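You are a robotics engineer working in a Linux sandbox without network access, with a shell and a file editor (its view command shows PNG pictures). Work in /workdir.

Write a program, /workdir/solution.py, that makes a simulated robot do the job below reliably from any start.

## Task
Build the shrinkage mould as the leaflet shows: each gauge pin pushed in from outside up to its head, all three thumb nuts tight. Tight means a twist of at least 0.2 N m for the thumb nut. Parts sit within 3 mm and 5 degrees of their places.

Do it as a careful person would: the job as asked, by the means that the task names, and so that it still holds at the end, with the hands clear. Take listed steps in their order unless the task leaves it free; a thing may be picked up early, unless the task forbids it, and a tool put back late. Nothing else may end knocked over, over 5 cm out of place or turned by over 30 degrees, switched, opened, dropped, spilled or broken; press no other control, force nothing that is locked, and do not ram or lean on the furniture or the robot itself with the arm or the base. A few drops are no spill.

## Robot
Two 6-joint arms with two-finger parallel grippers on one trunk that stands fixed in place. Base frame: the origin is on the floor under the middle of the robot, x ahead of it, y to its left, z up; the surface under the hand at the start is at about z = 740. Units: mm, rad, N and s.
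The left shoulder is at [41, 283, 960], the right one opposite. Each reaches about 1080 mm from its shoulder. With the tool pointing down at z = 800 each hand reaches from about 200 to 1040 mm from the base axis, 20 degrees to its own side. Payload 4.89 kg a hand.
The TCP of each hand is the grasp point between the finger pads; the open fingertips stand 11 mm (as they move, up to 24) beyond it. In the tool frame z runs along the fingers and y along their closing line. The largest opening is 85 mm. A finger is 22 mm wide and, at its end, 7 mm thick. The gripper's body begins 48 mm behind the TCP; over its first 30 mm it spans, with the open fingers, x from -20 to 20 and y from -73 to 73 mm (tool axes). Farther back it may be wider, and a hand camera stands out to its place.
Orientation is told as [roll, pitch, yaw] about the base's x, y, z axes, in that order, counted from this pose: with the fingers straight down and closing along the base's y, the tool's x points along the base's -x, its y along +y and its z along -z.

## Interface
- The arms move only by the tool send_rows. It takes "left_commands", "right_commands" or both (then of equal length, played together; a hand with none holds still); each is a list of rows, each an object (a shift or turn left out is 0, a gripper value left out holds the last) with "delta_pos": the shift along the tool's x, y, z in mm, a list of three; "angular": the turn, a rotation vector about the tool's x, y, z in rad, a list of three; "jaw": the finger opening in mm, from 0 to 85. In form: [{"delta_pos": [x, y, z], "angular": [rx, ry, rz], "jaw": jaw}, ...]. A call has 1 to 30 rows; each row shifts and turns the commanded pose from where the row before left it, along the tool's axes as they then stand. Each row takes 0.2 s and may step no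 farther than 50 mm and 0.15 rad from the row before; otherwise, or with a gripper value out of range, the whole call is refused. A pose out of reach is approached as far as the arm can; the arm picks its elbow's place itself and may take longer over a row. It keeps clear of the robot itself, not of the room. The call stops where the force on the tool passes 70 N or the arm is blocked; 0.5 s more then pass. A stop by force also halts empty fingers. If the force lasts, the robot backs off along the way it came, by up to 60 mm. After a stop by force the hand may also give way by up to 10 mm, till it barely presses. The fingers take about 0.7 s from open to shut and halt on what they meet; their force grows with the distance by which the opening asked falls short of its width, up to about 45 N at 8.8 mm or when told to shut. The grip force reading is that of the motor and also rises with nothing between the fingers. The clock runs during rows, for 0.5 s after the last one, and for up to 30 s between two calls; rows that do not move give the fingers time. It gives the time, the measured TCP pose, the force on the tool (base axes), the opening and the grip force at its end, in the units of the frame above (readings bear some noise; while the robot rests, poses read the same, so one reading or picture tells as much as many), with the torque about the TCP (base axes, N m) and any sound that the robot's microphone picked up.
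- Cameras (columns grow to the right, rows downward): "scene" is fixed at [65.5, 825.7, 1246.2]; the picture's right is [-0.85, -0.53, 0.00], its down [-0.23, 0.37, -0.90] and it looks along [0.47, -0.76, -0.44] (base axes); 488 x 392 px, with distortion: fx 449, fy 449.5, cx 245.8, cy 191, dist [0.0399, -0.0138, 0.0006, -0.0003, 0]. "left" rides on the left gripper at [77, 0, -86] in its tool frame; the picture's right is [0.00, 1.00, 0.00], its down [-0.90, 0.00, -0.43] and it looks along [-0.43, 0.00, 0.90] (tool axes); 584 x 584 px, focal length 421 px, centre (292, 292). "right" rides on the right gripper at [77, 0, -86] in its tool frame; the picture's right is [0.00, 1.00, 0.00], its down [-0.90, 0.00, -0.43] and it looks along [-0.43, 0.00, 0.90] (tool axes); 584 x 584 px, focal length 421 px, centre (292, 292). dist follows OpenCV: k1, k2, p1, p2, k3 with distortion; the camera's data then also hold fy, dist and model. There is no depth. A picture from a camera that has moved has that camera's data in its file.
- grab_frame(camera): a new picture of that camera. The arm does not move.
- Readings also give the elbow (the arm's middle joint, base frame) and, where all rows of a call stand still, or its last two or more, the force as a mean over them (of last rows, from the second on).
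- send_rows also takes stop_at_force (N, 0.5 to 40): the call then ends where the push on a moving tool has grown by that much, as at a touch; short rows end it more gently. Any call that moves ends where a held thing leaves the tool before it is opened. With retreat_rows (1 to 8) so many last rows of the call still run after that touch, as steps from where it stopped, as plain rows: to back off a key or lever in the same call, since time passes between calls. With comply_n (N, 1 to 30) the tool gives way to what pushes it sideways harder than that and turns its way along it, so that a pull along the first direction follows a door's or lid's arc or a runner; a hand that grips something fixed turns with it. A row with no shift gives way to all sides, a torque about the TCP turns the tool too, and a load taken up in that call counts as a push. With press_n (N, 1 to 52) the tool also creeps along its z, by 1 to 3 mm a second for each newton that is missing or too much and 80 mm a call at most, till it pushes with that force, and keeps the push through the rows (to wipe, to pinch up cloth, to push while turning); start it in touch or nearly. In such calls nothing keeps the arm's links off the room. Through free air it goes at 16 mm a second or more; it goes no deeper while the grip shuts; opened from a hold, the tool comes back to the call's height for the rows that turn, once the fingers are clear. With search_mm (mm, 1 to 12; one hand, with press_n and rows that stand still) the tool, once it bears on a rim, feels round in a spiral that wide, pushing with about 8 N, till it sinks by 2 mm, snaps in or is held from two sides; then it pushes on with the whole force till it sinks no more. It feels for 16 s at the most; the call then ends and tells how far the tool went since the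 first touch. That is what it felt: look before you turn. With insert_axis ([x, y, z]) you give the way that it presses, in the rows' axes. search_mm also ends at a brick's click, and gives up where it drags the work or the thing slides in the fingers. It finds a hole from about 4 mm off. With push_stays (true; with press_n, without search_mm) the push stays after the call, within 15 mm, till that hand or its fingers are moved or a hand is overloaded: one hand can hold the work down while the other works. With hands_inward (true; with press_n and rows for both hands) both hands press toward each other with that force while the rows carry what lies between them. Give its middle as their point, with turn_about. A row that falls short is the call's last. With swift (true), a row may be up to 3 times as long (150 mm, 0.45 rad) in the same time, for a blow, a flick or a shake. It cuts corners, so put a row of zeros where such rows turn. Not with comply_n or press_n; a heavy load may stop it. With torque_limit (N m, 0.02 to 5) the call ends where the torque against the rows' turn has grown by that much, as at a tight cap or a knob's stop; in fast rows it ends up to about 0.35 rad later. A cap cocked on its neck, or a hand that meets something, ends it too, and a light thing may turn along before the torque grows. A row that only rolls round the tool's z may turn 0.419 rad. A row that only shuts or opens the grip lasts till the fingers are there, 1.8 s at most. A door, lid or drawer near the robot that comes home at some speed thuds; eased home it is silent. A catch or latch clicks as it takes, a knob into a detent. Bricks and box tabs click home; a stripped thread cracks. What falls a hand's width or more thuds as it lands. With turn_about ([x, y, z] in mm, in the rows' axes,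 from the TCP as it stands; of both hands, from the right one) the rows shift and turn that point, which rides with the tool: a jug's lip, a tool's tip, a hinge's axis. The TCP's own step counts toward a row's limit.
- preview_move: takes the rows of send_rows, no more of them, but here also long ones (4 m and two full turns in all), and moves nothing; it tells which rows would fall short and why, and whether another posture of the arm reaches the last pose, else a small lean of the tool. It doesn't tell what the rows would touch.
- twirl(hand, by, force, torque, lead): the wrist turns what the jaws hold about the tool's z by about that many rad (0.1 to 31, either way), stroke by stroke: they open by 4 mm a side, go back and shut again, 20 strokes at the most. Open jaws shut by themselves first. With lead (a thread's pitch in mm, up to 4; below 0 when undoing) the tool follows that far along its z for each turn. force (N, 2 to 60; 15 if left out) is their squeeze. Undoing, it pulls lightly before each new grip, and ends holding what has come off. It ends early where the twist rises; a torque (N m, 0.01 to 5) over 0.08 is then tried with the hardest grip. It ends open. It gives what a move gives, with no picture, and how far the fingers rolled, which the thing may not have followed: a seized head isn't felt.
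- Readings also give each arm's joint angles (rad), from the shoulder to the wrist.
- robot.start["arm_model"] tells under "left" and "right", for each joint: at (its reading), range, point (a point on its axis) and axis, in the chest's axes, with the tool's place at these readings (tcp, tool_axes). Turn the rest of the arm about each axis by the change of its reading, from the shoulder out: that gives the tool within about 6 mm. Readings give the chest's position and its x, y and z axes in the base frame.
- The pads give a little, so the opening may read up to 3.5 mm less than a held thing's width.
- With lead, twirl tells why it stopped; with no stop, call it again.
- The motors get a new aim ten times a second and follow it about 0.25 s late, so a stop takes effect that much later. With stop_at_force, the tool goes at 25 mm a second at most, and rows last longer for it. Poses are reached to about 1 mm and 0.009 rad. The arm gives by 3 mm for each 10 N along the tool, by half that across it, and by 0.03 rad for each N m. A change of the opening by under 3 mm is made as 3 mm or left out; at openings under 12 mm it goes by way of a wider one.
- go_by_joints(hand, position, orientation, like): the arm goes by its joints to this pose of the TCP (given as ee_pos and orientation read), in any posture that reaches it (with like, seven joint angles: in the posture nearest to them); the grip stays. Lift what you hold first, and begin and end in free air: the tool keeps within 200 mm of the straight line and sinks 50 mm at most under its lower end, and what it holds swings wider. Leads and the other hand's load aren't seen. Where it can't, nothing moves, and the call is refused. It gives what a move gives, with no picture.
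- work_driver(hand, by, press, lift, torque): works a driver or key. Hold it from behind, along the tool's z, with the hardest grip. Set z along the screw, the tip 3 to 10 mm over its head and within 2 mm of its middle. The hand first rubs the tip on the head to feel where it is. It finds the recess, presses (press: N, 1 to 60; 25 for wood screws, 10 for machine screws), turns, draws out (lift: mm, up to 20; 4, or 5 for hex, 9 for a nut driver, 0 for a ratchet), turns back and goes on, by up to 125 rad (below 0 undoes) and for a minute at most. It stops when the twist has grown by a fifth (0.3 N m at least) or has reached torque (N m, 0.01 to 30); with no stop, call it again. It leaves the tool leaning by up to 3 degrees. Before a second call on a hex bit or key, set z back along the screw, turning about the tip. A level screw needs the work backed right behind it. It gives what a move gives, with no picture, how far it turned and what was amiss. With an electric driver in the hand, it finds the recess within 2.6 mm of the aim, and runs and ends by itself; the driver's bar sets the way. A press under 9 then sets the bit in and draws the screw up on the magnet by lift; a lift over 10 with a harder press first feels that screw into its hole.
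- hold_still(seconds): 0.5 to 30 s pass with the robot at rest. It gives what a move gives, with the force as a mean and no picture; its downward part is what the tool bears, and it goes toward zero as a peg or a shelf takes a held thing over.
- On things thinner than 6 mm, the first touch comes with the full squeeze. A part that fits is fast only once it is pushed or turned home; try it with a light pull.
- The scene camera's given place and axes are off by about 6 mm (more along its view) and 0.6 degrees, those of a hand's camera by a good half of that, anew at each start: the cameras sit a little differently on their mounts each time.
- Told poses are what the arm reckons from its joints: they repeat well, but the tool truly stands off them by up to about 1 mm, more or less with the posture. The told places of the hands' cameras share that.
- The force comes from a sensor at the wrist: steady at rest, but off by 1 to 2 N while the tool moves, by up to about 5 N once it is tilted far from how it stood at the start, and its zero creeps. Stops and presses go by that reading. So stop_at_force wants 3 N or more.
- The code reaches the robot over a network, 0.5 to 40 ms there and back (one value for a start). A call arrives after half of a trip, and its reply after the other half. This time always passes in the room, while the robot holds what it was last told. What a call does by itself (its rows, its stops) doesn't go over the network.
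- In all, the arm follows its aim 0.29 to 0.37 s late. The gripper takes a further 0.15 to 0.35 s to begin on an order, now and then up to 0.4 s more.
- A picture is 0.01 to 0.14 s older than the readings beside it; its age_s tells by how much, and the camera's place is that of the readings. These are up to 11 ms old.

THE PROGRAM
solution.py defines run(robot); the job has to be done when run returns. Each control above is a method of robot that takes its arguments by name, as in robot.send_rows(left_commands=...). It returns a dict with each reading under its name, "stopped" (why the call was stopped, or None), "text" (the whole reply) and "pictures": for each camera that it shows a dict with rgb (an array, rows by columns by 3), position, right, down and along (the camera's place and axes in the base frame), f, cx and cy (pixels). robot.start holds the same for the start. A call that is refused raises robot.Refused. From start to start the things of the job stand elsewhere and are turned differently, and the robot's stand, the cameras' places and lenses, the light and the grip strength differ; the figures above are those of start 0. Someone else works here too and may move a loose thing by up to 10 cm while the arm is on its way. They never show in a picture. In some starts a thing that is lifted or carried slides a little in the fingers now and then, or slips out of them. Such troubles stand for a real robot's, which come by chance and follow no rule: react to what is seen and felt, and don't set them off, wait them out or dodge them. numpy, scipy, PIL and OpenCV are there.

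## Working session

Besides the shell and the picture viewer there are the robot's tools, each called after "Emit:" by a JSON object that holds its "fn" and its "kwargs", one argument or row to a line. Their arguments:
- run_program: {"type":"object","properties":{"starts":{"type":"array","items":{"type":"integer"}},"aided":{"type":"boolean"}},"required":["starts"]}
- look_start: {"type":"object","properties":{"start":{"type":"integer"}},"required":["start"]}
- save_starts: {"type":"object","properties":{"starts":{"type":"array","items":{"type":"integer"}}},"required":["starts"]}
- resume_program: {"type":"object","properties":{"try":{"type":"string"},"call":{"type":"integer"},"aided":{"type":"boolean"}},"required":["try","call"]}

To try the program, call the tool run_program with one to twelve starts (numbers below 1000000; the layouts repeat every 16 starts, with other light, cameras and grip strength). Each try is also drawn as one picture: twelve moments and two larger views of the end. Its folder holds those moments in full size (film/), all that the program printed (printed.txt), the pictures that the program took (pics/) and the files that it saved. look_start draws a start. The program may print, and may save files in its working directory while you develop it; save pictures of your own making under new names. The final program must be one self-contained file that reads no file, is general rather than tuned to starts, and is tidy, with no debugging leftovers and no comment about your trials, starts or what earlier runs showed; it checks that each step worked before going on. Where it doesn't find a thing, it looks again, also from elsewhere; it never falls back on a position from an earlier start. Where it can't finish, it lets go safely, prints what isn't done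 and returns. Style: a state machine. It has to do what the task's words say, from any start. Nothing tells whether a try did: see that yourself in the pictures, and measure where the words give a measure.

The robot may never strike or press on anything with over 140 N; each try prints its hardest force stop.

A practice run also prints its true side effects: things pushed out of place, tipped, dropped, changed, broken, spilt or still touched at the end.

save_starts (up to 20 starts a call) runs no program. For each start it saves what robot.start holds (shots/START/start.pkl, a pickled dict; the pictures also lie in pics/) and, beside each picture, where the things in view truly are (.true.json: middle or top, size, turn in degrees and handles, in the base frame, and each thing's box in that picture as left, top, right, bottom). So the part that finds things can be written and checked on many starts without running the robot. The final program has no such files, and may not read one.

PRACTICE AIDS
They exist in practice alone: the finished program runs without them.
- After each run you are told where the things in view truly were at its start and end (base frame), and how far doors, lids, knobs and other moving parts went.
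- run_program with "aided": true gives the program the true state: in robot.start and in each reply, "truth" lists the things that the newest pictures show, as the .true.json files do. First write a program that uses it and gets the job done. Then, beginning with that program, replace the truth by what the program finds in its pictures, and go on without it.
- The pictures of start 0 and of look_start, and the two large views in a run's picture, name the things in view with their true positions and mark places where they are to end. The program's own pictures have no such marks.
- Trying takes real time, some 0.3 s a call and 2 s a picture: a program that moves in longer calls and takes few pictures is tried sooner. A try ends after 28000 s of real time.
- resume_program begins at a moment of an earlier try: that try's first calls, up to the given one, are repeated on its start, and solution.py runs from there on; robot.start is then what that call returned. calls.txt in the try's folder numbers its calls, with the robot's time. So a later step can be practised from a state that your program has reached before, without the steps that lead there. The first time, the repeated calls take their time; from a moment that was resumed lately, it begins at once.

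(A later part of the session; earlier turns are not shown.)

```bash
cd /workdir && cat src/00_head.py src/10_geometry.py src/20_gripper.py src/40_parts.py
```

```text
"""Builds the shrinkage mould: walls, end blocks, gauge pins, top frame, thumb nuts."""

import collections
import functools
import itertools
import math

import cv2
import numpy as np
from scipy.optimize import least_squares
from scipy.spatial import cKDTree
from scipy.spatial.transform import Rotation

LOOKS = ("any", "brass", "hole", "dark")


# --------------------------------------------------------------------------- geometry

X_AXIS, Y_AXIS, UP = np.eye(3)
TOOL_DOWN = np.diag([-1.0, 1.0, -1.0])
Z_TO_X = np.array([[0.0, 0.0, 1.0], [0.0, 1.0, 0.0], [-1.0, 0.0, 0.0]])


def turn(vector):
    """Rotation matrix of a rotation vector."""
    return cv2.Rodrigues(np.asarray(vector, float))[0]


def turn_of(matrix):
    """Rotation vector of a rotation matrix."""
    return Rotation.from_matrix(matrix).as_rotvec()


def about(axis, degrees):
    return turn(np.asarray(axis, float) * math.radians(degrees))


def unit(vector):
    return vector / (np.linalg.norm(vector, axis=-1, keepdims=True) + 1e-12)


def pose(place=(0, 0, 0), axes=None):
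    matrix = np.eye(4)
    matrix[:3, 3] = place
    if axes is not None:
        matrix[:3, :3] = axes
    return matrix


def inverse(T):
    return pose(-T[:3, :3].T @ T[:3, 3], T[:3, :3].T)


def carry(T, points):
    """Points of T's frame, told in the frame that T is told in."""
    return np.asarray(points, float) @ T[:3, :3].T + T[:3, 3]


def shifted(T, by):
    return pose(T[:3, 3] + by, T[:3, :3])


def heading(T):
    return math.degrees(math.atan2(T[1, 0], T[0, 0]))


def apart(A, B):
    return float(np.linalg.norm(A[:3, 3] - B[:3, 3]))


def turned(A, B):
    return math.degrees(math.acos(np.clip(((A[:3, :3] * B[:3, :3]).sum() - 1) / 2, -1, 1)))


def angle_between(a, b):
    return math.degrees(math.acos(np.clip(unit(a) @ unit(b), -1, 1)))


def swing(a, b):
    """The least rotation that takes direction a to direction b."""
    return about(unit(np.cross(a, b)), angle_between(a, b))


class Solid:
    """A box, maybe bevelled along its y, or with two radii a round body about its z. `look` names its edges' look."""

    def __init__(self, T, half, radii=None, look="any", bevel=0.0):
        self.T, self.half, self.radii, self.look, self.bevel = T, np.asarray(half, float), radii, look, bevel

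    def placed(self, T):
        return Solid(T @ self.T, self.half, self.radii, self.look, self.bevel)


def box(xs, ys, zs, look="any", bevel=0.0):
    ends = np.array([xs, ys, zs], float)
    return Solid(pose(ends.mean(1)), np.abs(ends[:, 1] - ends[:, 0]) / 2, None, look, bevel)


def post(x, y, zs, r0, r1=None, look="any"):
    radii = (r0, r0 if r1 is None else r1)
    mean = sum(radii) / 2
    return Solid(pose((x, y, sum(zs) / 2)), (mean, mean, (zs[1] - zs[0]) / 2), radii, look)


def rod(xs, r0, r1=None, look="any"):
    return post(0, 0, xs, r0, r1, look).placed(pose(axes=Z_TO_X))


class Bodies:
    """Many solids, packed for distance and sight tests."""

    def __init__(self, solids):
        self.axes = np.array([s.T[:3, :3] for s in solids]).reshape(-1, 3, 3)
        self.middle = np.array([s.T[:3, 3] for s in solids]).reshape(-1, 3)
        self.half = np.array([s.half for s in solids]).reshape(-1, 1, 3)
        self.round = np.array([s.radii is not None for s in solids], bool)
        extent = (np.abs(self.axes) * self.half).sum(2)
        self.low, self.high = self.middle - extent, self.middle + extent

    def local(self, points, which=slice(None)):
        return (points[None] - self.middle[which, None]) @ self.axes[which]

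    def distances(self, points, which=slice(None)):
        """Signed distance of each point (columns) from each solid (rows)."""
        q, half, rounds = np.abs(self.local(points, which)), self.half[which], self.round[which]
        q[rounds, :, 0] = np.hypot(q[rounds, :, 0], q[rounds, :, 1])
        q[rounds, :, 1] = -1e3
        x, y, z = np.moveaxis(q - half, 2, 0)
        outside = np.sqrt(sum(np.maximum(part, 0) ** 2 for part in (x, y, z)))
        return outside + np.minimum(np.maximum(np.maximum(x, y), z), 0)

    def clearance(self, points, limit):
        """Least distance of the points from the solids, capped at the limit."""
        for _ in range(2):
            columns = np.ascontiguousarray(points.T)
            near = ((self.low - limit < columns.max(1)) & (self.high + limit > columns.min(1))).all(1)
            points = points[columns[2] < self.high[near, 2].max(initial=-np.inf) + limit]
            if not len(points):
                return limit
        return min(limit, float(self.distances(points, near).min()))

    def hide(self, eye, points, grow=0.0, until=1.0):
        """Which of the sight lines from the eye to the points pass through a solid."""
        origin = self.local(eye[None])
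        way = self.local(points) - origin
        way[np.abs(way) < 1e-9] = 1e-9
        half = np.maximum(self.half + grow, 0.01)
        a, b = (-half - origin) / way, (half - origin) / way
        enter, leave = np.minimum(a, b), np.maximum(a, b)
        o, w = origin[self.round, :, :2], way[self.round, :, :2]
        ww, ow = (w * w).sum(2), (o * w).sum(2)
        spread = ow ** 2 - ww * ((o * o).sum(2) - half[self.round, :, 0] ** 2)
        root = np.sign(spread) * np.sqrt(np.abs(spread))
        enter[self.round, :, 0], leave[self.round, :, 0] = (-ow - root) / ww, (-ow + root) / ww
        return (np.maximum(enter.max(2), 0) < np.minimum(leave.min(2), until)).any(0)


def skin(solid, step):
    """Points spread over a solid's surface."""
    ticks = [np.linspace(-h, h, max(2, int(math.ceil(2 * h / step)) + 1)) for h in solid.half]
    grid = np.stack(np.meshgrid(*ticks), -1).reshape(-1, 3)
    grid = grid[(np.abs(np.abs(grid) - solid.half) < 1e-6).any(1)]
    if solid.radii:
        grid[:, :2] = unit(grid[:, :2]) * np.abs(grid[:, :2]).max(1, keepdims=True)
    return carry(solid.T, grid)


class Shape:
    """Solids and holes (middle, outward normal, radius) in a thing's own frame."""

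    def __init__(self, solids, holes=(), step=3.0):
        self.solids, self.holes, self.step = solids, holes, step
        self.bodies = Bodies([Solid(s.T, s.half - (s.bevel / 2, 0, s.bevel / 2), s.radii) for s in solids])

    def skin(self):
        return np.vstack([skin(s, 5.0) for s in self.solids])

    def outline(self, eye):
        """The edges that show from the eye: points, tangents, points just inside, and looks."""
        pieces = []
        for solid in self.solids:
            if solid.look:
                edges = self.round_edges if solid.radii else self.box_edges
                for p, t, inner in edges(solid, carry(inverse(solid.T), eye)):
                    pieces.append((carry(solid.T, p), t @ solid.T[:3, :3].T, carry(solid.T, inner),
                                   np.full(len(p), LOOKS.index(solid.look))))
        for middle, normal, radius in self.holes:
            if unit(eye - middle) @ normal > 0.3:
                a = unit(np.cross(normal, (0.3, 0.5, 0.8)))
                angles = np.linspace(0, 2 * np.pi, 14, endpoint=False)[:, None]
                spokes = a * np.cos(angles) + np.cross(normal, a) * np.sin(angles)
                pieces.append((middle + radius * spokes, np.cross(normal, spokes), middle + 0 * spokes,
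                               np.full(len(spokes), LOOKS.index("hole"))))
        p, t, inner, look = (np.concatenate(column) for column in zip(*pieces))
        shown = ~self.bodies.hide(eye, p, -0.25)
        brass = look == LOOKS.index("brass")
        if brass.any():
            sight = unit(p - eye)
            out = unit(np.cross(t, sight))
            out *= np.sign((out * (p - inner)).sum(1, keepdims=True))
            golden = Bodies([s for s in self.solids if s.look == "brass"])
            shown &= ~(brass & golden.hide(eye, p + 0.6 * out, until=9.0))
        return p[shown], t[shown], inner[shown], look[shown]

    def box_edges(self, solid, eye):
        half, bevel = solid.half, solid.bevel
        for k in range(3):
            along, i, j = np.eye(3)[k], (k + 1) % 3, (k + 2) % 3
            count = int(np.clip(2 * half[k] / self.step, 2, 30))
            spine = ((np.arange(count)[:, None] + 0.5) / count * 2 - 1) * (half[k] - bevel) * along
            for a, b in itertools.product((np.eye(3)[i], -np.eye(3)[i]), (np.eye(3)[j], -np.eye(3)[j])):
                corner = (a + b) * half
                edges = [(corner - bevel * a, b, a + b), (corner - bevel * b, a, a + b)] if bevel and k == 1 else [(corner, a, b)]
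                for place, one, other in edges:
                    if max((eye - place) @ one, (eye - place) @ other) > 0:
                        yield spine + place, np.tile(along, (count, 1)), spine

    def round_edges(self, solid, eye):
        (r0, r1), h = solid.radii, solid.half[2]
        bearing, reach = math.atan2(eye[1], eye[0]), math.hypot(eye[0], eye[1]) + 1e-9
        graze = math.acos(np.clip((r0 + (r1 - r0) * (eye[2] + h) / (2 * h)) / reach, -1, 1))
        count = int(np.clip(2 * h / self.step, 2, 30))
        share = ((np.arange(count) + 0.5) / count)[:, None]
        if 0 < graze < np.pi:
            for angle in (bearing - graze, bearing + graze):
                spoke = np.array([math.cos(angle), math.sin(angle), 0])
                a, b = r0 * spoke - h * UP, r1 * spoke + h * UP
                p = a + share * (b - a)
                yield p, np.tile(unit(b - a), (count, 1)), p * UP
        for radius, z in ((r0, -h), (r1, h)):
            angles = np.linspace(0, 2 * np.pi, max(8, int(2 * np.pi * radius / self.step)), endpoint=False)
            spokes = np.stack([np.cos(angles), np.sin(angles), 0 * angles], 1)
            yield radius * spokes + z * UP, np.cross(UP, spokes), 0 * spokes


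# --------------------------------------------------------------------------- the gripper

CAMERA_IN_TOOL = pose((77, 0, -86), np.array([[0, 1, 0], [-0.9026, 0, -0.4305], [-0.4305, 0, 0.9026]]).T)


def fingertip(jaw):
    """How far the fingertips stand beyond the TCP at this opening."""
    return math.sqrt(57.5 ** 2 - (jaw / 2 - 5.7) ** 2) - 33.0


def link(a, b, thick, wide):
    """A bar between two points (y, z) of the tool's middle plane."""
    a, b = np.array([0, *a], float), np.array([0, *b], float)
    along = unit(b - a)
    axes = np.column_stack([X_AXIS, np.cross(along, X_AXIS), along])
    return Solid(pose((a + b) / 2, axes), (wide / 2, thick / 2, (np.linalg.norm(b - a) + thick) / 2))


@functools.lru_cache(maxsize=None)
def finger_solids(jaw):
    tip, y = fingertip(jaw), jaw / 2
    elbow = 68.0 - 9.0 * (1 - jaw / 85) ** 2, -88.0 + 30.0 * (1 - jaw / 85)
    solids = []
    for s in (-1, 1):
        solids += [box((-11, 11), (s * y, s * (y + 7)), (tip - 37.5, tip)),
                   box((-8, 8), (s * (y + 7), s * (y + 13)), (tip - 40, tip - 6)),
                   link((s * (y + 7.5), tip - 44), (s * 13.2, -77), 12, 36),
                   link((s * (y + 10), tip - 45), (s * (y + 25), tip - 51), 10, 14),
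                   link((s * (y + 25), tip - 51), (s * elbow[0], elbow[1]), 11, 14)]
    return solids


HAND_SOLIDS = [box((-16, 16), (-40, 40), (-100, -56)), post(0, 0, (-190, -94), 39),
               box((-57, -30), (-21, 21), (-122, -77)), box((38, 103), (-22, 22), (-124, -77)),
               post(0, 0, (-300, -190), 48)]


@functools.lru_cache(maxsize=None)
def gripper_skin(jaw):
    fingers = finger_solids(jaw)
    return np.vstack([skin(s, 3.7 if i % 5 < 2 else 9.0) for i, s in enumerate(fingers)]
                     + [skin(s, 14.0) for s in HAND_SOLIDS])


# --------------------------------------------------------------------------- the things of the job

BENCH = 740.0
PLATE, DOWEL_TOP, DOWEL_MIDDLE, WALL_TOP, STUD_TOP, LUG = 16.0, 26.0, 20.7, 56.0, 76.0, 6.0
WALL_ROWS, CELL_ROWS = (-75, -25, 25, 75), (-50, 0, 50)
STUDS = ((0, 110), (-60, -110), (60, -110))
DOWELS = np.array([(x, y, DOWEL_MIDDLE) for x in (-60, 60) for y in WALL_ROWS]
                  + [(x, y + e, DOWEL_MIDDLE) for x in (-89, 89) for y in CELL_ROWS for e in (-12, 12)])
LEAFLET_LEAN = pose((0, 0, 4), about(Y_AXIS, 29.5))


def bores(places, radius, both_ends=True):
    """The mouths of holes that run along the last nonzero coordinate of their places."""
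    mouths = []
    for place in np.array(places, float):
        normal = np.eye(3)[np.flatnonzero(place)[-1]]
        mouths.append((place, normal, radius))
        if both_ends:
            mouths.append((place - 2 * normal * (place @ normal), -normal, radius))
    return mouths


def stud_solids(x, y):
    return [post(x, y, (PLATE, WALL_TOP), 7.5), post(x, y, (WALL_TOP, STUD_TOP), 3.8)]


SHAPES = {
    "wall": Shape([box((-98, 98), (-5, 5), (-20, 20))], bores([(-60, 0, 20), (60, 0, 20)], 2.8), 5.0),
    "block": Shape([box((-19.5, 19.5), (-9, 9), (-20, 20), bevel=2.0)],
                   bores([(-12, 0, 20), (12, 0, 20)], 2.3) + bores([(0, 9, 0)], 3.1)),
    "pin": Shape([rod((-7.5, 7.5), 7.6, look="brass"), rod((7.5, 36.5), 2.8), rod((36.5, 40.5), 2.8, 1.1)], step=2.0),
    "nut": Shape([rod((-5, 5), 13.1, look="brass"), rod((5, 25), 7.5, look="brass"),
                  rod((25, 30), 10.3, look="brass")], step=2.5),
    "frame": Shape([box((-81, 81), (y - 2.4, y + 2.4), (0, 28)) for y in WALL_ROWS]
                   + [box((s * 81, s * 86), (-77.5, 77.5), (0, 28)) for s in (-1, 1)]
                   + [box((x - 15, x + 15), (np.sign(y) * 77.5, np.sign(y) * 123), (0, LUG)) for x, y in STUDS],
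                   bores([(x, y, LUG) for x, y in STUDS], 4.6, False), 7.0),
    "base": Shape([box((-115, 115), (-125, 125), (0, PLATE))] + [s for x, y in STUDS for s in stud_solids(x, y)]
                  + [post(x, y, (PLATE, DOWEL_TOP - 1), 2, look="brass") for x, y, _ in DOWELS], step=4.0),
    "tray": Shape([box((-124, 124), (-28, 28), (0, 8))]
                  + [box((x - 3.5, x + 3.5), (-7.5, 7.5), (8, 19), look=None) for x in (-102, -22, 58)], step=7.0),
    "rack": Shape([box((-100, 100), (-85, 85), (0, 8))]
                  + [box((x - 7, x + 7), (y - 10, y + 10), (8, 22), look=None)
                     for x in (-75, 75) for y in (-69, -23, 23, 69)], step=7.0),
    "leaflet": Shape([box((0, 2), (-210, 210), (0, 300)).placed(LEAFLET_LEAN),
                      box((-0.5, 0), (-197.5, -106.5), (15, 114)).placed(LEAFLET_LEAN),
                      box((2, 70), (-210, 210), (0, 300), look=None).placed(LEAFLET_LEAN),
                      box((70, 190), (-210, 210), (0, 200), look=None)], step=7.0),
}

SLOTS = {
    "wall": [pose((0, y, PLATE + 20)) for y in WALL_ROWS],
    "block": [pose((s * 89, y, PLATE + 20), about(UP, 90)) for s in (-1, 1) for y in CELL_ROWS],
    "pin": [pose((s * 105.5, y, PLATE + 20), about(UP, 90 + 90 * s)) for s in (-1, 1) for y in CELL_ROWS],
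    "frame": [pose((0, 0, WALL_TOP))],
    "nut": [pose((x, y, WALL_TOP + LUG + 30), about(Y_AXIS, 90)) for x, y in STUDS],
}
BOXES, ROUND = ("wall", "block"), ("pin", "nut")
HALF_TURNS = [pose(), *(pose(axes=about(axis, 180)) for axis in (UP, X_AXIS, Y_AXIS))]
ENTRY = {"wall": 10.0, "block": 40.0, "pin": 33.0, "frame": 20.0, "nut": 16.0}


class Thing:
    def __init__(self, kind, T, score=1.0):
        self.kind, self.T, self.score = kind, T, score
        self.shape = SHAPES[kind]

    @property
    def place(self):
        return self.T[:3, 3]

    def solids(self):
        return [s.placed(self.T) for s in self.shape.solids]


def is_upright_round(thing):
    return thing.kind in ROUND and abs(thing.T[2, 0]) > 0.9


def bodies_of(things):
    return Bodies([s for thing in things for s in thing.solids()]) if things else None


def level_pose(x, y, z, yaw):
    return pose((x, y, z), about(UP, yaw))
```

```bash
cd /workdir && cat src/55_bench.py src/60_arms.py
```

```text
# --------------------------------------------------------------------------- what is on the bench

BENCH_SOLID = box((100, 1400), (-1000, 1000), (BENCH - 60, BENCH))
LEAST_SCORE = {"wall": 0.48, "block": 0.48, "pin": 0.35, "nut": 0.42, "frame": 0.35}


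def seen_again(thing, views, blockers, reaches=(5, 3, 2, 2)):
    """The thing as these views show it, or None if it isn't about where it was."""
    seen = with_holes_placed(refit(thing, views, blockers, reaches), views)
    standing = seen.kind in BOXES and abs(seen.T[2, 2]) > 0.9
    if seen.score < LEAST_SCORE[seen.kind] or (standing and holes_show(views, seen) < 0.08): dbg('   not seen again', seen.kind, seen.place, '%.2f' % seen.score, standing and holes_show(views, seen))  #DBG
    if seen.score < LEAST_SCORE[seen.kind] or (standing and holes_show(views, seen) < 0.08):
        return None
    return seen


def seen_in_hand(load, view):
    """A held wall, block or frame, in the tool's frame, as a view shows it. It may have slid or turned since it was taken."""
    def fit(x, z, pitch):
        start = view.tool @ nudged(load.T, np.array([x, 0, z, 0, pitch, 0]), np.eye(3))
        T, score = fit_edges([view], load.shape, start, (1, 0.3, 1, 0.3, 1.5, 0.3), (4, 3, 2, 2), view.tool[:3, :3])
        return Thing(load.kind, inverse(view.tool) @ T, score)

    def merit(seen):
        return seen.score - 0.004 * (apart(seen.T, load.T) + turned(seen.T, load.T) / 2)

    down = -view.tool[2, [0, 2]]
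    best = max((fit(*(slide * down), 0) for slide in (0, 2, 4, 6.5, 9, 12)), key=merit)
    if best.score < 0.5:
        starts = itertools.product(range(-9, 10, 3), range(-3, 13, 3), (-16, -8, 0, 8, 16))
        best = max([best] + [fit(*start) for start in starts], key=merit)
    dbg('   in hand %.2f' % best.score, (best.T - load.T)[:3, 3], np.degrees(turn_of(best.T[:3, :3] @ load.T[:3, :3].T)))  #DBG
    moved = apart(best.T, load.T) > 1.2 or turned(best.T, load.T) > 2.5
    return best if moved else Thing(load.kind, load.T, best.score)


def brass_offset(load, view):
    """How far along the tool's x a held round part's brass shows from where it is thought to be, and how plainly."""
    T, way = view.tool @ load.T, view.tool[:3, 0]
    p, t, inner, look = load.shape.outline(carry(inverse(T), view.eye))
    p, t, inner = carry(T, p), t @ T[:3, :3].T, carry(T, inner)
    out = across(view, p, t)
    out *= np.sign((out * (p - inner)).sum(1, keepdims=True))
    weight = (look == LOOKS.index("brass")) * (out @ way) ** 2 * ~view.fingers.hide(view.eye, p, 0.3, 0.995)
    shifts = np.arange(-9, 9.01, 0.1)
    within, without = (sample(view.brass, view.project(p + shifts[:, None, None] * way + e * out)) for e in (-0.6, 0.6))
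    contrast = np.clip(within - without, -0.4, 0.4) @ weight / weight.sum()
    return shifts[contrast.argmax()], contrast.max()


def levelled(T):
    """The pose, turned by the least that makes its most upright axis quite upright."""
    index = np.abs(T[2, :3]).argmax()
    return pose(T[:3, 3], swing(T[:3, index], UP * np.sign(T[2, index])) @ T[:3, :3])


def settled(thing, under):
    """The thing, made level where it surely is so, and lifted where it dips into the bench."""
    T = thing.T
    if thing.kind == "pin" and abs(T[2, 0]) < 0.16:
        for level in BENCH + np.array([7.5, 15.5, PLATE + 7.5]):
            flat = level_pose(*thing.place[:2], level, heading(T))
            if abs(level - thing.place[2]) < 2.5 and -0.9 < under.clearance(carry(flat, thing.shape.skin), 2) < 1:
                return Thing("pin", flat, thing.score)
    if is_upright_round(thing) and tilt_of(T) < 9 or thing.kind == "block" and tilt_of(T) < 2.5:
        T = levelled(T)
    dip = BENCH - carry(T, thing.shape.skin)[:, 2].min()
    return Thing(thing.kind, shifted(T, UP * max(dip - 0.5, 0)), thing.score)


class Bench:
    """The base with the parts fitted to it, the loose parts, and the things that only stand in the way."""

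    def __init__(self):
        self.base, self.fitted, self.loose, self.fixtures, self.spots = None, {}, [], [], None

    def mould(self):
        return [Thing("base", self.base)] + [Thing(kind, self.base @ T) for (kind, _), T in self.fitted.items()]

    def things(self, without=None):
        mould = self.mould() if self.base is not None else []
        return mould + [thing for thing in self.loose if thing is not without] + self.fixtures

    def bodies(self, without=None):
        return Bodies([BENCH_SOLID] + [s for thing in self.things(without) for s in thing.solids()])

    def ceiling(self):
        """The level above which only the leaflet is in the way."""
        tops = [carry(t.T, t.shape.skin)[:, 2].max() for t in self.things() if t.kind != "leaflet"]
        return max(tops + [BENCH + STUD_TOP]) + 14

    def mould_shape(self):
        solids, holes = list(SHAPES["base"].solids), []
        for (kind, _), T in self.fitted.items():
            solids += [s.placed(T) for s in SHAPES[kind].solids]
            holes += [(carry(T, middle), T[:3, :3] @ normal, radius) for middle, normal, radius in SHAPES[kind].holes]
        return Shape(solids, holes, 5.0)

    def free_slots(self, kind):
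        return [(kind, index) for index in range(len(SLOTS[kind])) if (kind, index) not in self.fitted]

    def next_kind(self):
        return next((kind for kind in SLOTS if self.free_slots(kind)), None)

    def slot_pose(self, slot):
        return self.base @ SLOTS[slot[0]][slot[1]]

    def fit(self, slot):
        self.fitted[slot] = SLOTS[slot[0]][slot[1]]

    def loose_of(self, kind):
        return [thing for thing in self.loose if thing.kind == kind]

    def missing_kinds(self):
        return [kind for kind in SLOTS if len(self.loose_of(kind)) < len(self.free_slots(kind))]

    def lies_on_base(self, thing):
        return bool((np.abs(carry(inverse(self.base) @ thing.T, thing.shape.skin)[:, :2]) < (125, 130)).all(1).any())

    def started_slot(self, thing):
        """The slot that a pin already sticks in, or that a nut already sits on. Nothing else could hold it there."""
        for slot in self.free_slots(thing.kind) if thing.kind in ROUND else ():
            x, y, z = carry(inverse(self.slot_pose(slot)), thing.place)
            if -ENTRY[thing.kind] < x < 6 and math.hypot(y, z) < 6:
                return slot
        return None

    def likeliest_pose(self, thing, without=None):
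        """A thing's pose, set right by what it sticks in or lies on."""
        slot = self.started_slot(thing)
        if slot is None:
            return settled(thing, self.bodies(without)).T
        T = self.slot_pose(slot)
        return T @ pose((min(carry(inverse(T), thing.place)[0], 0), 0, 0))

    def is_filled(self, slot, views):
        """Whether the views show a part all the way in a slot."""
        kind, T = slot[0], self.slot_pose(slot)
        blockers = bodies_of([thing for thing in self.things() if thing.kind != kind or apart(thing.T, T) > 1])
        freedom, way = ((2, 0.1, 0.1, 0, 0, 0), -T[:3, 0]) if kind in ROUND else ((0.3, 0.3, 0.05, 0, 0, 0.1), UP)
        fits = [fit_edges(views, SHAPES[kind], shifted(T, out * way), freedom, (3, 2, 2), T[:3, :3], blockers)
                for out in (0, 4, 7, 10)]
        seen, score = max(fits, key=lambda fit: fit[1] - 0.005 * apart(fit[0], T))
        dbg('   filled?', slot, '%.2f' % score, (inverse(T) @ seen)[:3, 3], np.array([f[1] for f in fits]))  #DBG
        return score > LEAST_SCORE[kind] and apart(seen, T) < 2.5

    def find_fixtures(self, views):
        """Finds the rack and the trays, and notes spots that surely are on the bench as they lie between things."""
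        for kind in ("rack", "tray"):
            self.fixtures += find_plates(kind, views, [t for t in self.things() if t.kind in ("base", "frame", "rack")])
        self.loose = [settled(part, self.bodies(part)) for part in self.loose]
        corners = np.vstack([carry(t.T, t.shape.skin[::5])[:, :2] for t in self.things()])
        hull = cv2.convexHull(corners.astype(np.float32))
        grid = itertools.product(range(*BENCH_AREA[:2], 25), range(*BENCH_AREA[2:], 25))
        self.spots = np.array([(x, y, BENCH) for x, y in grid if cv2.pointPolygonTest(hull, (x, y), True) > 30])

    def is_phantom(self, part, views):
        """Whether a newly found part would fill the room of a known thing, or is only known brass seen amiss."""
        points = carry(part.T, part.shape.skin)
        if self.bodies().clearance((points.mean(0) if part.kind == "frame" else part.place)[None], 9) < 2:
            return True
        if self.loose and bodies_of(self.loose).clearance(points, 9) < -3.5:
            return True
        brass = bodies_of([thing for thing in self.things() if thing.kind in ROUND and part.kind in ROUND])
        hidden = [brass.hide(view.eye, part.place[None], until=9.0)[0] for view in views if brass]
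        return sum(hidden) >= 0.5 * len(views)

    def admit(self, parts, views, area):
        """Takes in newly found parts. One that is right in a slot counts as fitted, but for a nut: it may be slack."""
        for part in sorted(parts, key=lambda thing: -thing.score):
            near = facing(views, part.T)
            if inside(area, part.place) and not self.is_phantom(part, near):
                slots = [slot for slot in self.free_slots(part.kind) if apart(self.slot_pose(slot), part.T) < 7]
                dbg('   found', part.kind, '%.2f' % part.score, part.place, part.T[2, :3], 'yaw %.0f' % heading(part.T), slots)  #DBG
                if slots and part.kind != "nut" and self.is_filled(slots[0], near):
                    self.fit(slots[0])
                else:
                    self.loose.append(Thing(part.kind, self.likeliest_pose(part), part.score))

    def find_upright_parts(self, views, area):
        """Looks for the parts that are missing or next in turn, as they commonly stand or lie."""
        kinds, blockers = self.missing_kinds() + [self.next_kind()], bodies_of(self.things())
        if "frame" in kinds:
            self.admit(find_frame(views, area), views, area)
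        if set(ROUND) & set(kinds):
            self.admit([part for part in find_brass(views, area, blockers) if part.kind in kinds], views, area)
        for kind in BOXES:
            if kind in kinds:
                self.admit(find_standing(kind, views, area, blockers), views, area)

    def find_fallen_parts(self, views, area):
        for kind in BOXES:
            if kind in self.missing_kinds():
                self.admit(find_fallen(kind, views, area, self.things()), views, area)

    def place_base(self, views, others=(), freedom=(1, 1, 0.1, 0, 0, 0.3)):
        """Corrects the base's pose by these views. Tells whether they bear it out."""
        blockers = bodies_of(self.loose + list(others))
        base, score = fit_edges(views, self.mould_shape(), self.base, freedom, (4, 3, 2), blockers=blockers)
        dbg('   mould %.2f' % score, base[:3, 3] - self.base[:3, 3], '%.2f' % (heading(base) - heading(self.base)))  #DBG
        if score > 0.35:
            self.base = base
        return score > 0.35

    def take_stock(self, views, area):
        """Brings what is known of an area up to date with these views of it."""
        for thing in [t for t in self.loose if inside(area, t.place)]:
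            near = facing(views, thing.T)
            if len(near) > 1:
                seen = seen_again(thing, near, bodies_of(self.things(thing)))
                if seen is None or apart(seen.T, thing.T) > 2 or turned(seen.T, thing.T) > 5:
                    self.loose.remove(thing)
                    self.admit([seen] if seen else [], views, area)
        self.find_upright_parts(views, area)
        self.find_fallen_parts(views, area)


# --------------------------------------------------------------------------- the arms

UPPER_ARM, FOREARM, WRIST_ASIDE, WRIST_AHEAD, WRIST_TO_TCP, LINK_RADIUS = 425.0, 392.0, 134.0, 100.0, 242.0, 58.0
ROW_SHIFT, ROW_TURN, MOST_ROWS, OPEN, SHUT = 48.0, 0.14, 30, 85, 1.2


class Trouble(Exception):
    """A step did not work."""


def cross(a, b):
    return np.array([a[1] * b[2] - a[2] * b[1], a[2] * b[0] - a[0] * b[2], a[0] * b[1] - a[1] * b[0]])


class Arm:
    """An arm's postures, with the elbow up. The right arm is worked out as the left one's mirror image."""

    def __init__(self, side, start):
        model = start["arm_model"][side]
        self.flip = np.array([1.0, 1.0 if side == "left" else -1.0, 1.0])
        self.root = np.array(start["chest position"]) + model["point"][0]
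        self.low, self.high = (np.array(model["range"])[[0, 1, 3, 4, 5, 6]] + (0.12, -0.12)).T
        self.low[2], self.low[4], self.high[4] = 0.28, 0.4, np.pi - 0.4

    def wrist(self, place, along):
        """The first joint's angle, the wrist's middle, and the axes of the last joint but two and but one."""
        middle = (place - WRIST_TO_TCP * along - self.root) * self.flip
        reach = max(math.hypot(middle[0], middle[1]), WRIST_ASIDE + 1)
        angle = -math.atan2(middle[1], middle[0]) - math.asin(WRIST_ASIDE / reach)
        out = np.array([math.sin(angle), math.cos(angle), 0])
        return angle, middle, out, unit(cross(along * self.flip, out))

    def posture(self, T):
        """The joint angles for a pose of the tool, and points along the links."""
        x, z = T[:3, 0] * self.flip, T[:3, 2] * self.flip
        first, middle, out, axis = self.wrist(T[:3, 3], T[:3, 2])
        ahead = cross(out, UP)
        knuckle = middle - WRIST_AHEAD * axis + WRIST_ASIDE * out
        a, h = knuckle @ ahead, knuckle[2]
        bend = math.acos(np.clip((a * a + h * h - UPPER_ARM ** 2 - FOREARM ** 2) / (2 * UPPER_ARM * FOREARM), -1, 1))
        lift = math.atan2(a, h) - math.atan2(FOREARM * math.sin(bend), UPPER_ARM + FOREARM * math.cos(bend))
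        joints = np.array([first, lift, bend, lift + bend - math.atan2(-axis[2], axis @ ahead),
                           math.acos(np.clip(-z @ out, -1, 1)), math.atan2(x @ cross(z, axis), -x @ axis)])
        elbow = UPPER_ARM * (math.sin(lift) * ahead + math.cos(lift) * UP)
        links = [middle, middle - WRIST_AHEAD * axis, knuckle - 60 * out, *np.linspace(knuckle, elbow, 5)]
        return joints, np.array(links) * self.flip + self.root

    def reaches(self, T):
        joints = self.posture(T)[0]
        return bool((joints > self.low).all() and (joints < self.high).all()) and joints[2] < 2.55

    def spun(self, place, along, spin):
        """The tool's pose at this place and direction, with the last joint at this angle."""
        axis = self.wrist(place, along)[3]
        x = (cross(along * self.flip, axis) * math.sin(spin) - axis * math.cos(spin)) * self.flip
        return pose(place, np.column_stack([x, cross(along, x), along]))

    def way(self, A, B):
        """Poses along the straight way from A to B, easing in and out, with the last joint kept in its range."""
        spins = [self.posture(T)[0][5] for T in (A, B)]
        lean = turn_of(swing(A[:3, 2], B[:3, 2]))
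        turning = np.linalg.norm(lean) + abs(spins[1] - spins[0]) + apart(A, B) / 900
        count = int(math.ceil(1.5 * max(apart(A, B) / ROW_SHIFT, turning / ROW_TURN))) + 1
        shares = [t - 0.08 * math.sin(2 * np.pi * t) for t in np.arange(1, count) / count]
        return [self.spun(A[:3, 3] + s * (B - A)[:3, 3], turn(lean * s) @ A[:3, 2], spins[0] + s * (spins[1] - spins[0]))
                for s in shares] + [B]


class Hand:
    """One hand: its readings, its camera, what it holds, and the calls that move it."""

    def __init__(self, robot, side):
        self.robot, self.side = robot, side
        self.arm, self.camera = Arm(side, robot.start), Camera()
        self.load, self.gripping, self.bias = None, False, np.zeros(3)
        self.note(robot.start)
        self.aim = self.pose

    def note(self, reply):
        place, angles, force, self.width = (reply[f"{self.side}_{name}"]
                                            for name in ("ee_pos", "orientation", "ft_force", "width"))
        self.pose = pose(place + self.bias, Rotation.from_euler("xyz", angles).as_matrix() @ TOOL_DOWN)
        self.force, self.text = np.array(force), reply["text"]
        self.clock = reply["clock"]  #DBG

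    def allow_for(self, offset):
        """From now on, corrects this arm's told places by an offset."""
        self.camera.offset, self.bias = self.camera.offset + offset, self.bias + offset
        self.aim = shifted(self.aim, offset)

    def call(self, name, **arguments):
        """Makes a call that moves the hand, and takes its aim from the readings. Gives why it stopped, if it did."""
        reply = getattr(self.robot, name)(**arguments)
        self.note(reply)
        self.aim = self.pose
        if reply["stopped"] or name != "send_rows" or "press_n" in arguments: dbg('   call', name, {k: v for k, v in arguments.items() if 'commands' not in k}, reply["stopped"], self.force, self.width, '|', extra_text(reply["text"]))  #DBG
        if self.load and ("left the tool" in (reply["stopped"] or "") or self.width < SHUT):
            raise Trouble(f"the {self.load.kind} slipped out of the fingers")
        return reply["stopped"]

    def rows(self, poses, step):
        """Rows that lead through the poses, each with the pose that it ends at."""
        rows, A = [], self.aim
        for B in poses:
            spin = turn_of(A[:3, :3].T @ B[:3, :3])
            count = max(1, int(math.ceil(max(apart(A, B) / step, np.linalg.norm(spin) / ROW_TURN) - 1e-6)))
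            shift = (B - A)[:3, 3] / count
            for _ in range(count):
                row = {"delta_pos": (shift @ A[:3, :3]).tolist(), "angular": (spin / count).tolist()}
                A = pose(A[:3, 3] + shift, A[:3, :3] @ turn(spin / count))
                rows.append((row, A))
        return rows

    def follow(self, poses, step=ROW_SHIFT, jaw=None, **options):
        """Moves through the poses. Gives why it stopped early, if it did."""
        rows = self.rows(poses, step)
        if jaw is not None:
            rows[0][0]["jaw"] = float(jaw)
        while rows:
            batch, rows = rows[:MOST_ROWS], rows[MOST_ROWS:]
            stopped = self.call("send_rows", **{f"{self.side}_commands": [row for row, _ in batch]}, **options)
            if stopped:
                return stopped
            self.keep_aim(batch[-1][1])
            if apart(self.pose, batch[-1][1]) > 12:
                return "the arm fell short"
        return None

    def keep_aim(self, aim):
        """Goes on from the pose that was asked for, if the readings differ from it by no more than their noise."""
        if apart(aim, self.pose) < 1.2 and turned(aim, self.pose) < 0.5:
            self.aim = aim

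    def move(self, poses, step=ROW_SHIFT, jaw=None):
        stopped = self.follow(poses, step, jaw)
        if stopped:
            raise Trouble(f"the {self.side} hand was stopped: {stopped}")

    def feel(self, T, force, step):
        """Moves straight toward a pose until the tool meets something. Tells whether it did."""
        return bool(self.follow([T], step, stop_at_force=force))

    def press(self, force, rows=6, **options):
        return self.call("send_rows", **{f"{self.side}_commands": [{}] * rows}, press_n=force, **options)

    def set_jaw(self, opening):
        aim = self.aim
        self.call("send_rows", **{f"{self.side}_commands": [{"jaw": float(opening)}, {}]})
        self.keep_aim(aim)

    def take(self, thing, grip):
        """Shuts the fingers on a thing, and checks that they stand as wide as it is."""
        tool = self.aim
        self.set_jaw(0)
        dbg('   width', self.width, self.force, self.pose[:3, 3] - tool[:3, 3])  #DBG
        if not max(grip.width - 4, SHUT) < self.width < grip.width + 2.5:
            self.set_jaw(grip.opening)
            raise Trouble(f"the fingers did not shut on the {thing.kind}")
        self.load, self.gripping = Thing(thing.kind, inverse(tool) @ thing.T), True

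    def release(self, slack):
        """Opens the fingers a little, if they are shut on anything."""
        self.load = None
        if self.gripping:
            self.gripping = False
            self.set_jaw(min(self.width + slack, OPEN))

    def confirm_load(self):
        """Forgets the held part if the fingers have shut on nothing."""
        load, self.load = self.load, None
        if load:
            self.set_jaw(0)
            self.load = load if self.width > SHUT else None

    def set_down_here(self):
        """Lowers the held part until it touches something, and lets it go."""
        lowest = carry(self.aim, self.outline())[:, 2].min()
        self.feel(shifted(self.aim, UP * (BENCH - 3 - lowest)), 4, 5)
        self.release(8)

    def picture(self):
        return self.robot.grab_frame(camera=self.side)["pictures"][self.side]

    def look(self):
        """A new view. Its camera's place tells the tool's pose more finely than the readings do."""
        view = View(self.picture(), self.camera, self.width)
        self.bias += 0.4 * (view.tool - self.pose)[:3, 3]
        self.aim = self.pose = view.tool
        return view

    def outline(self, jaw=None):
        """Points on the hand and on what it holds, in the tool's frame."""
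        points = gripper_skin(round(max(self.width, jaw or 0)))
        return points if self.load is None else np.vstack([points, carry(self.load.T, self.load.shape.skin)])
```

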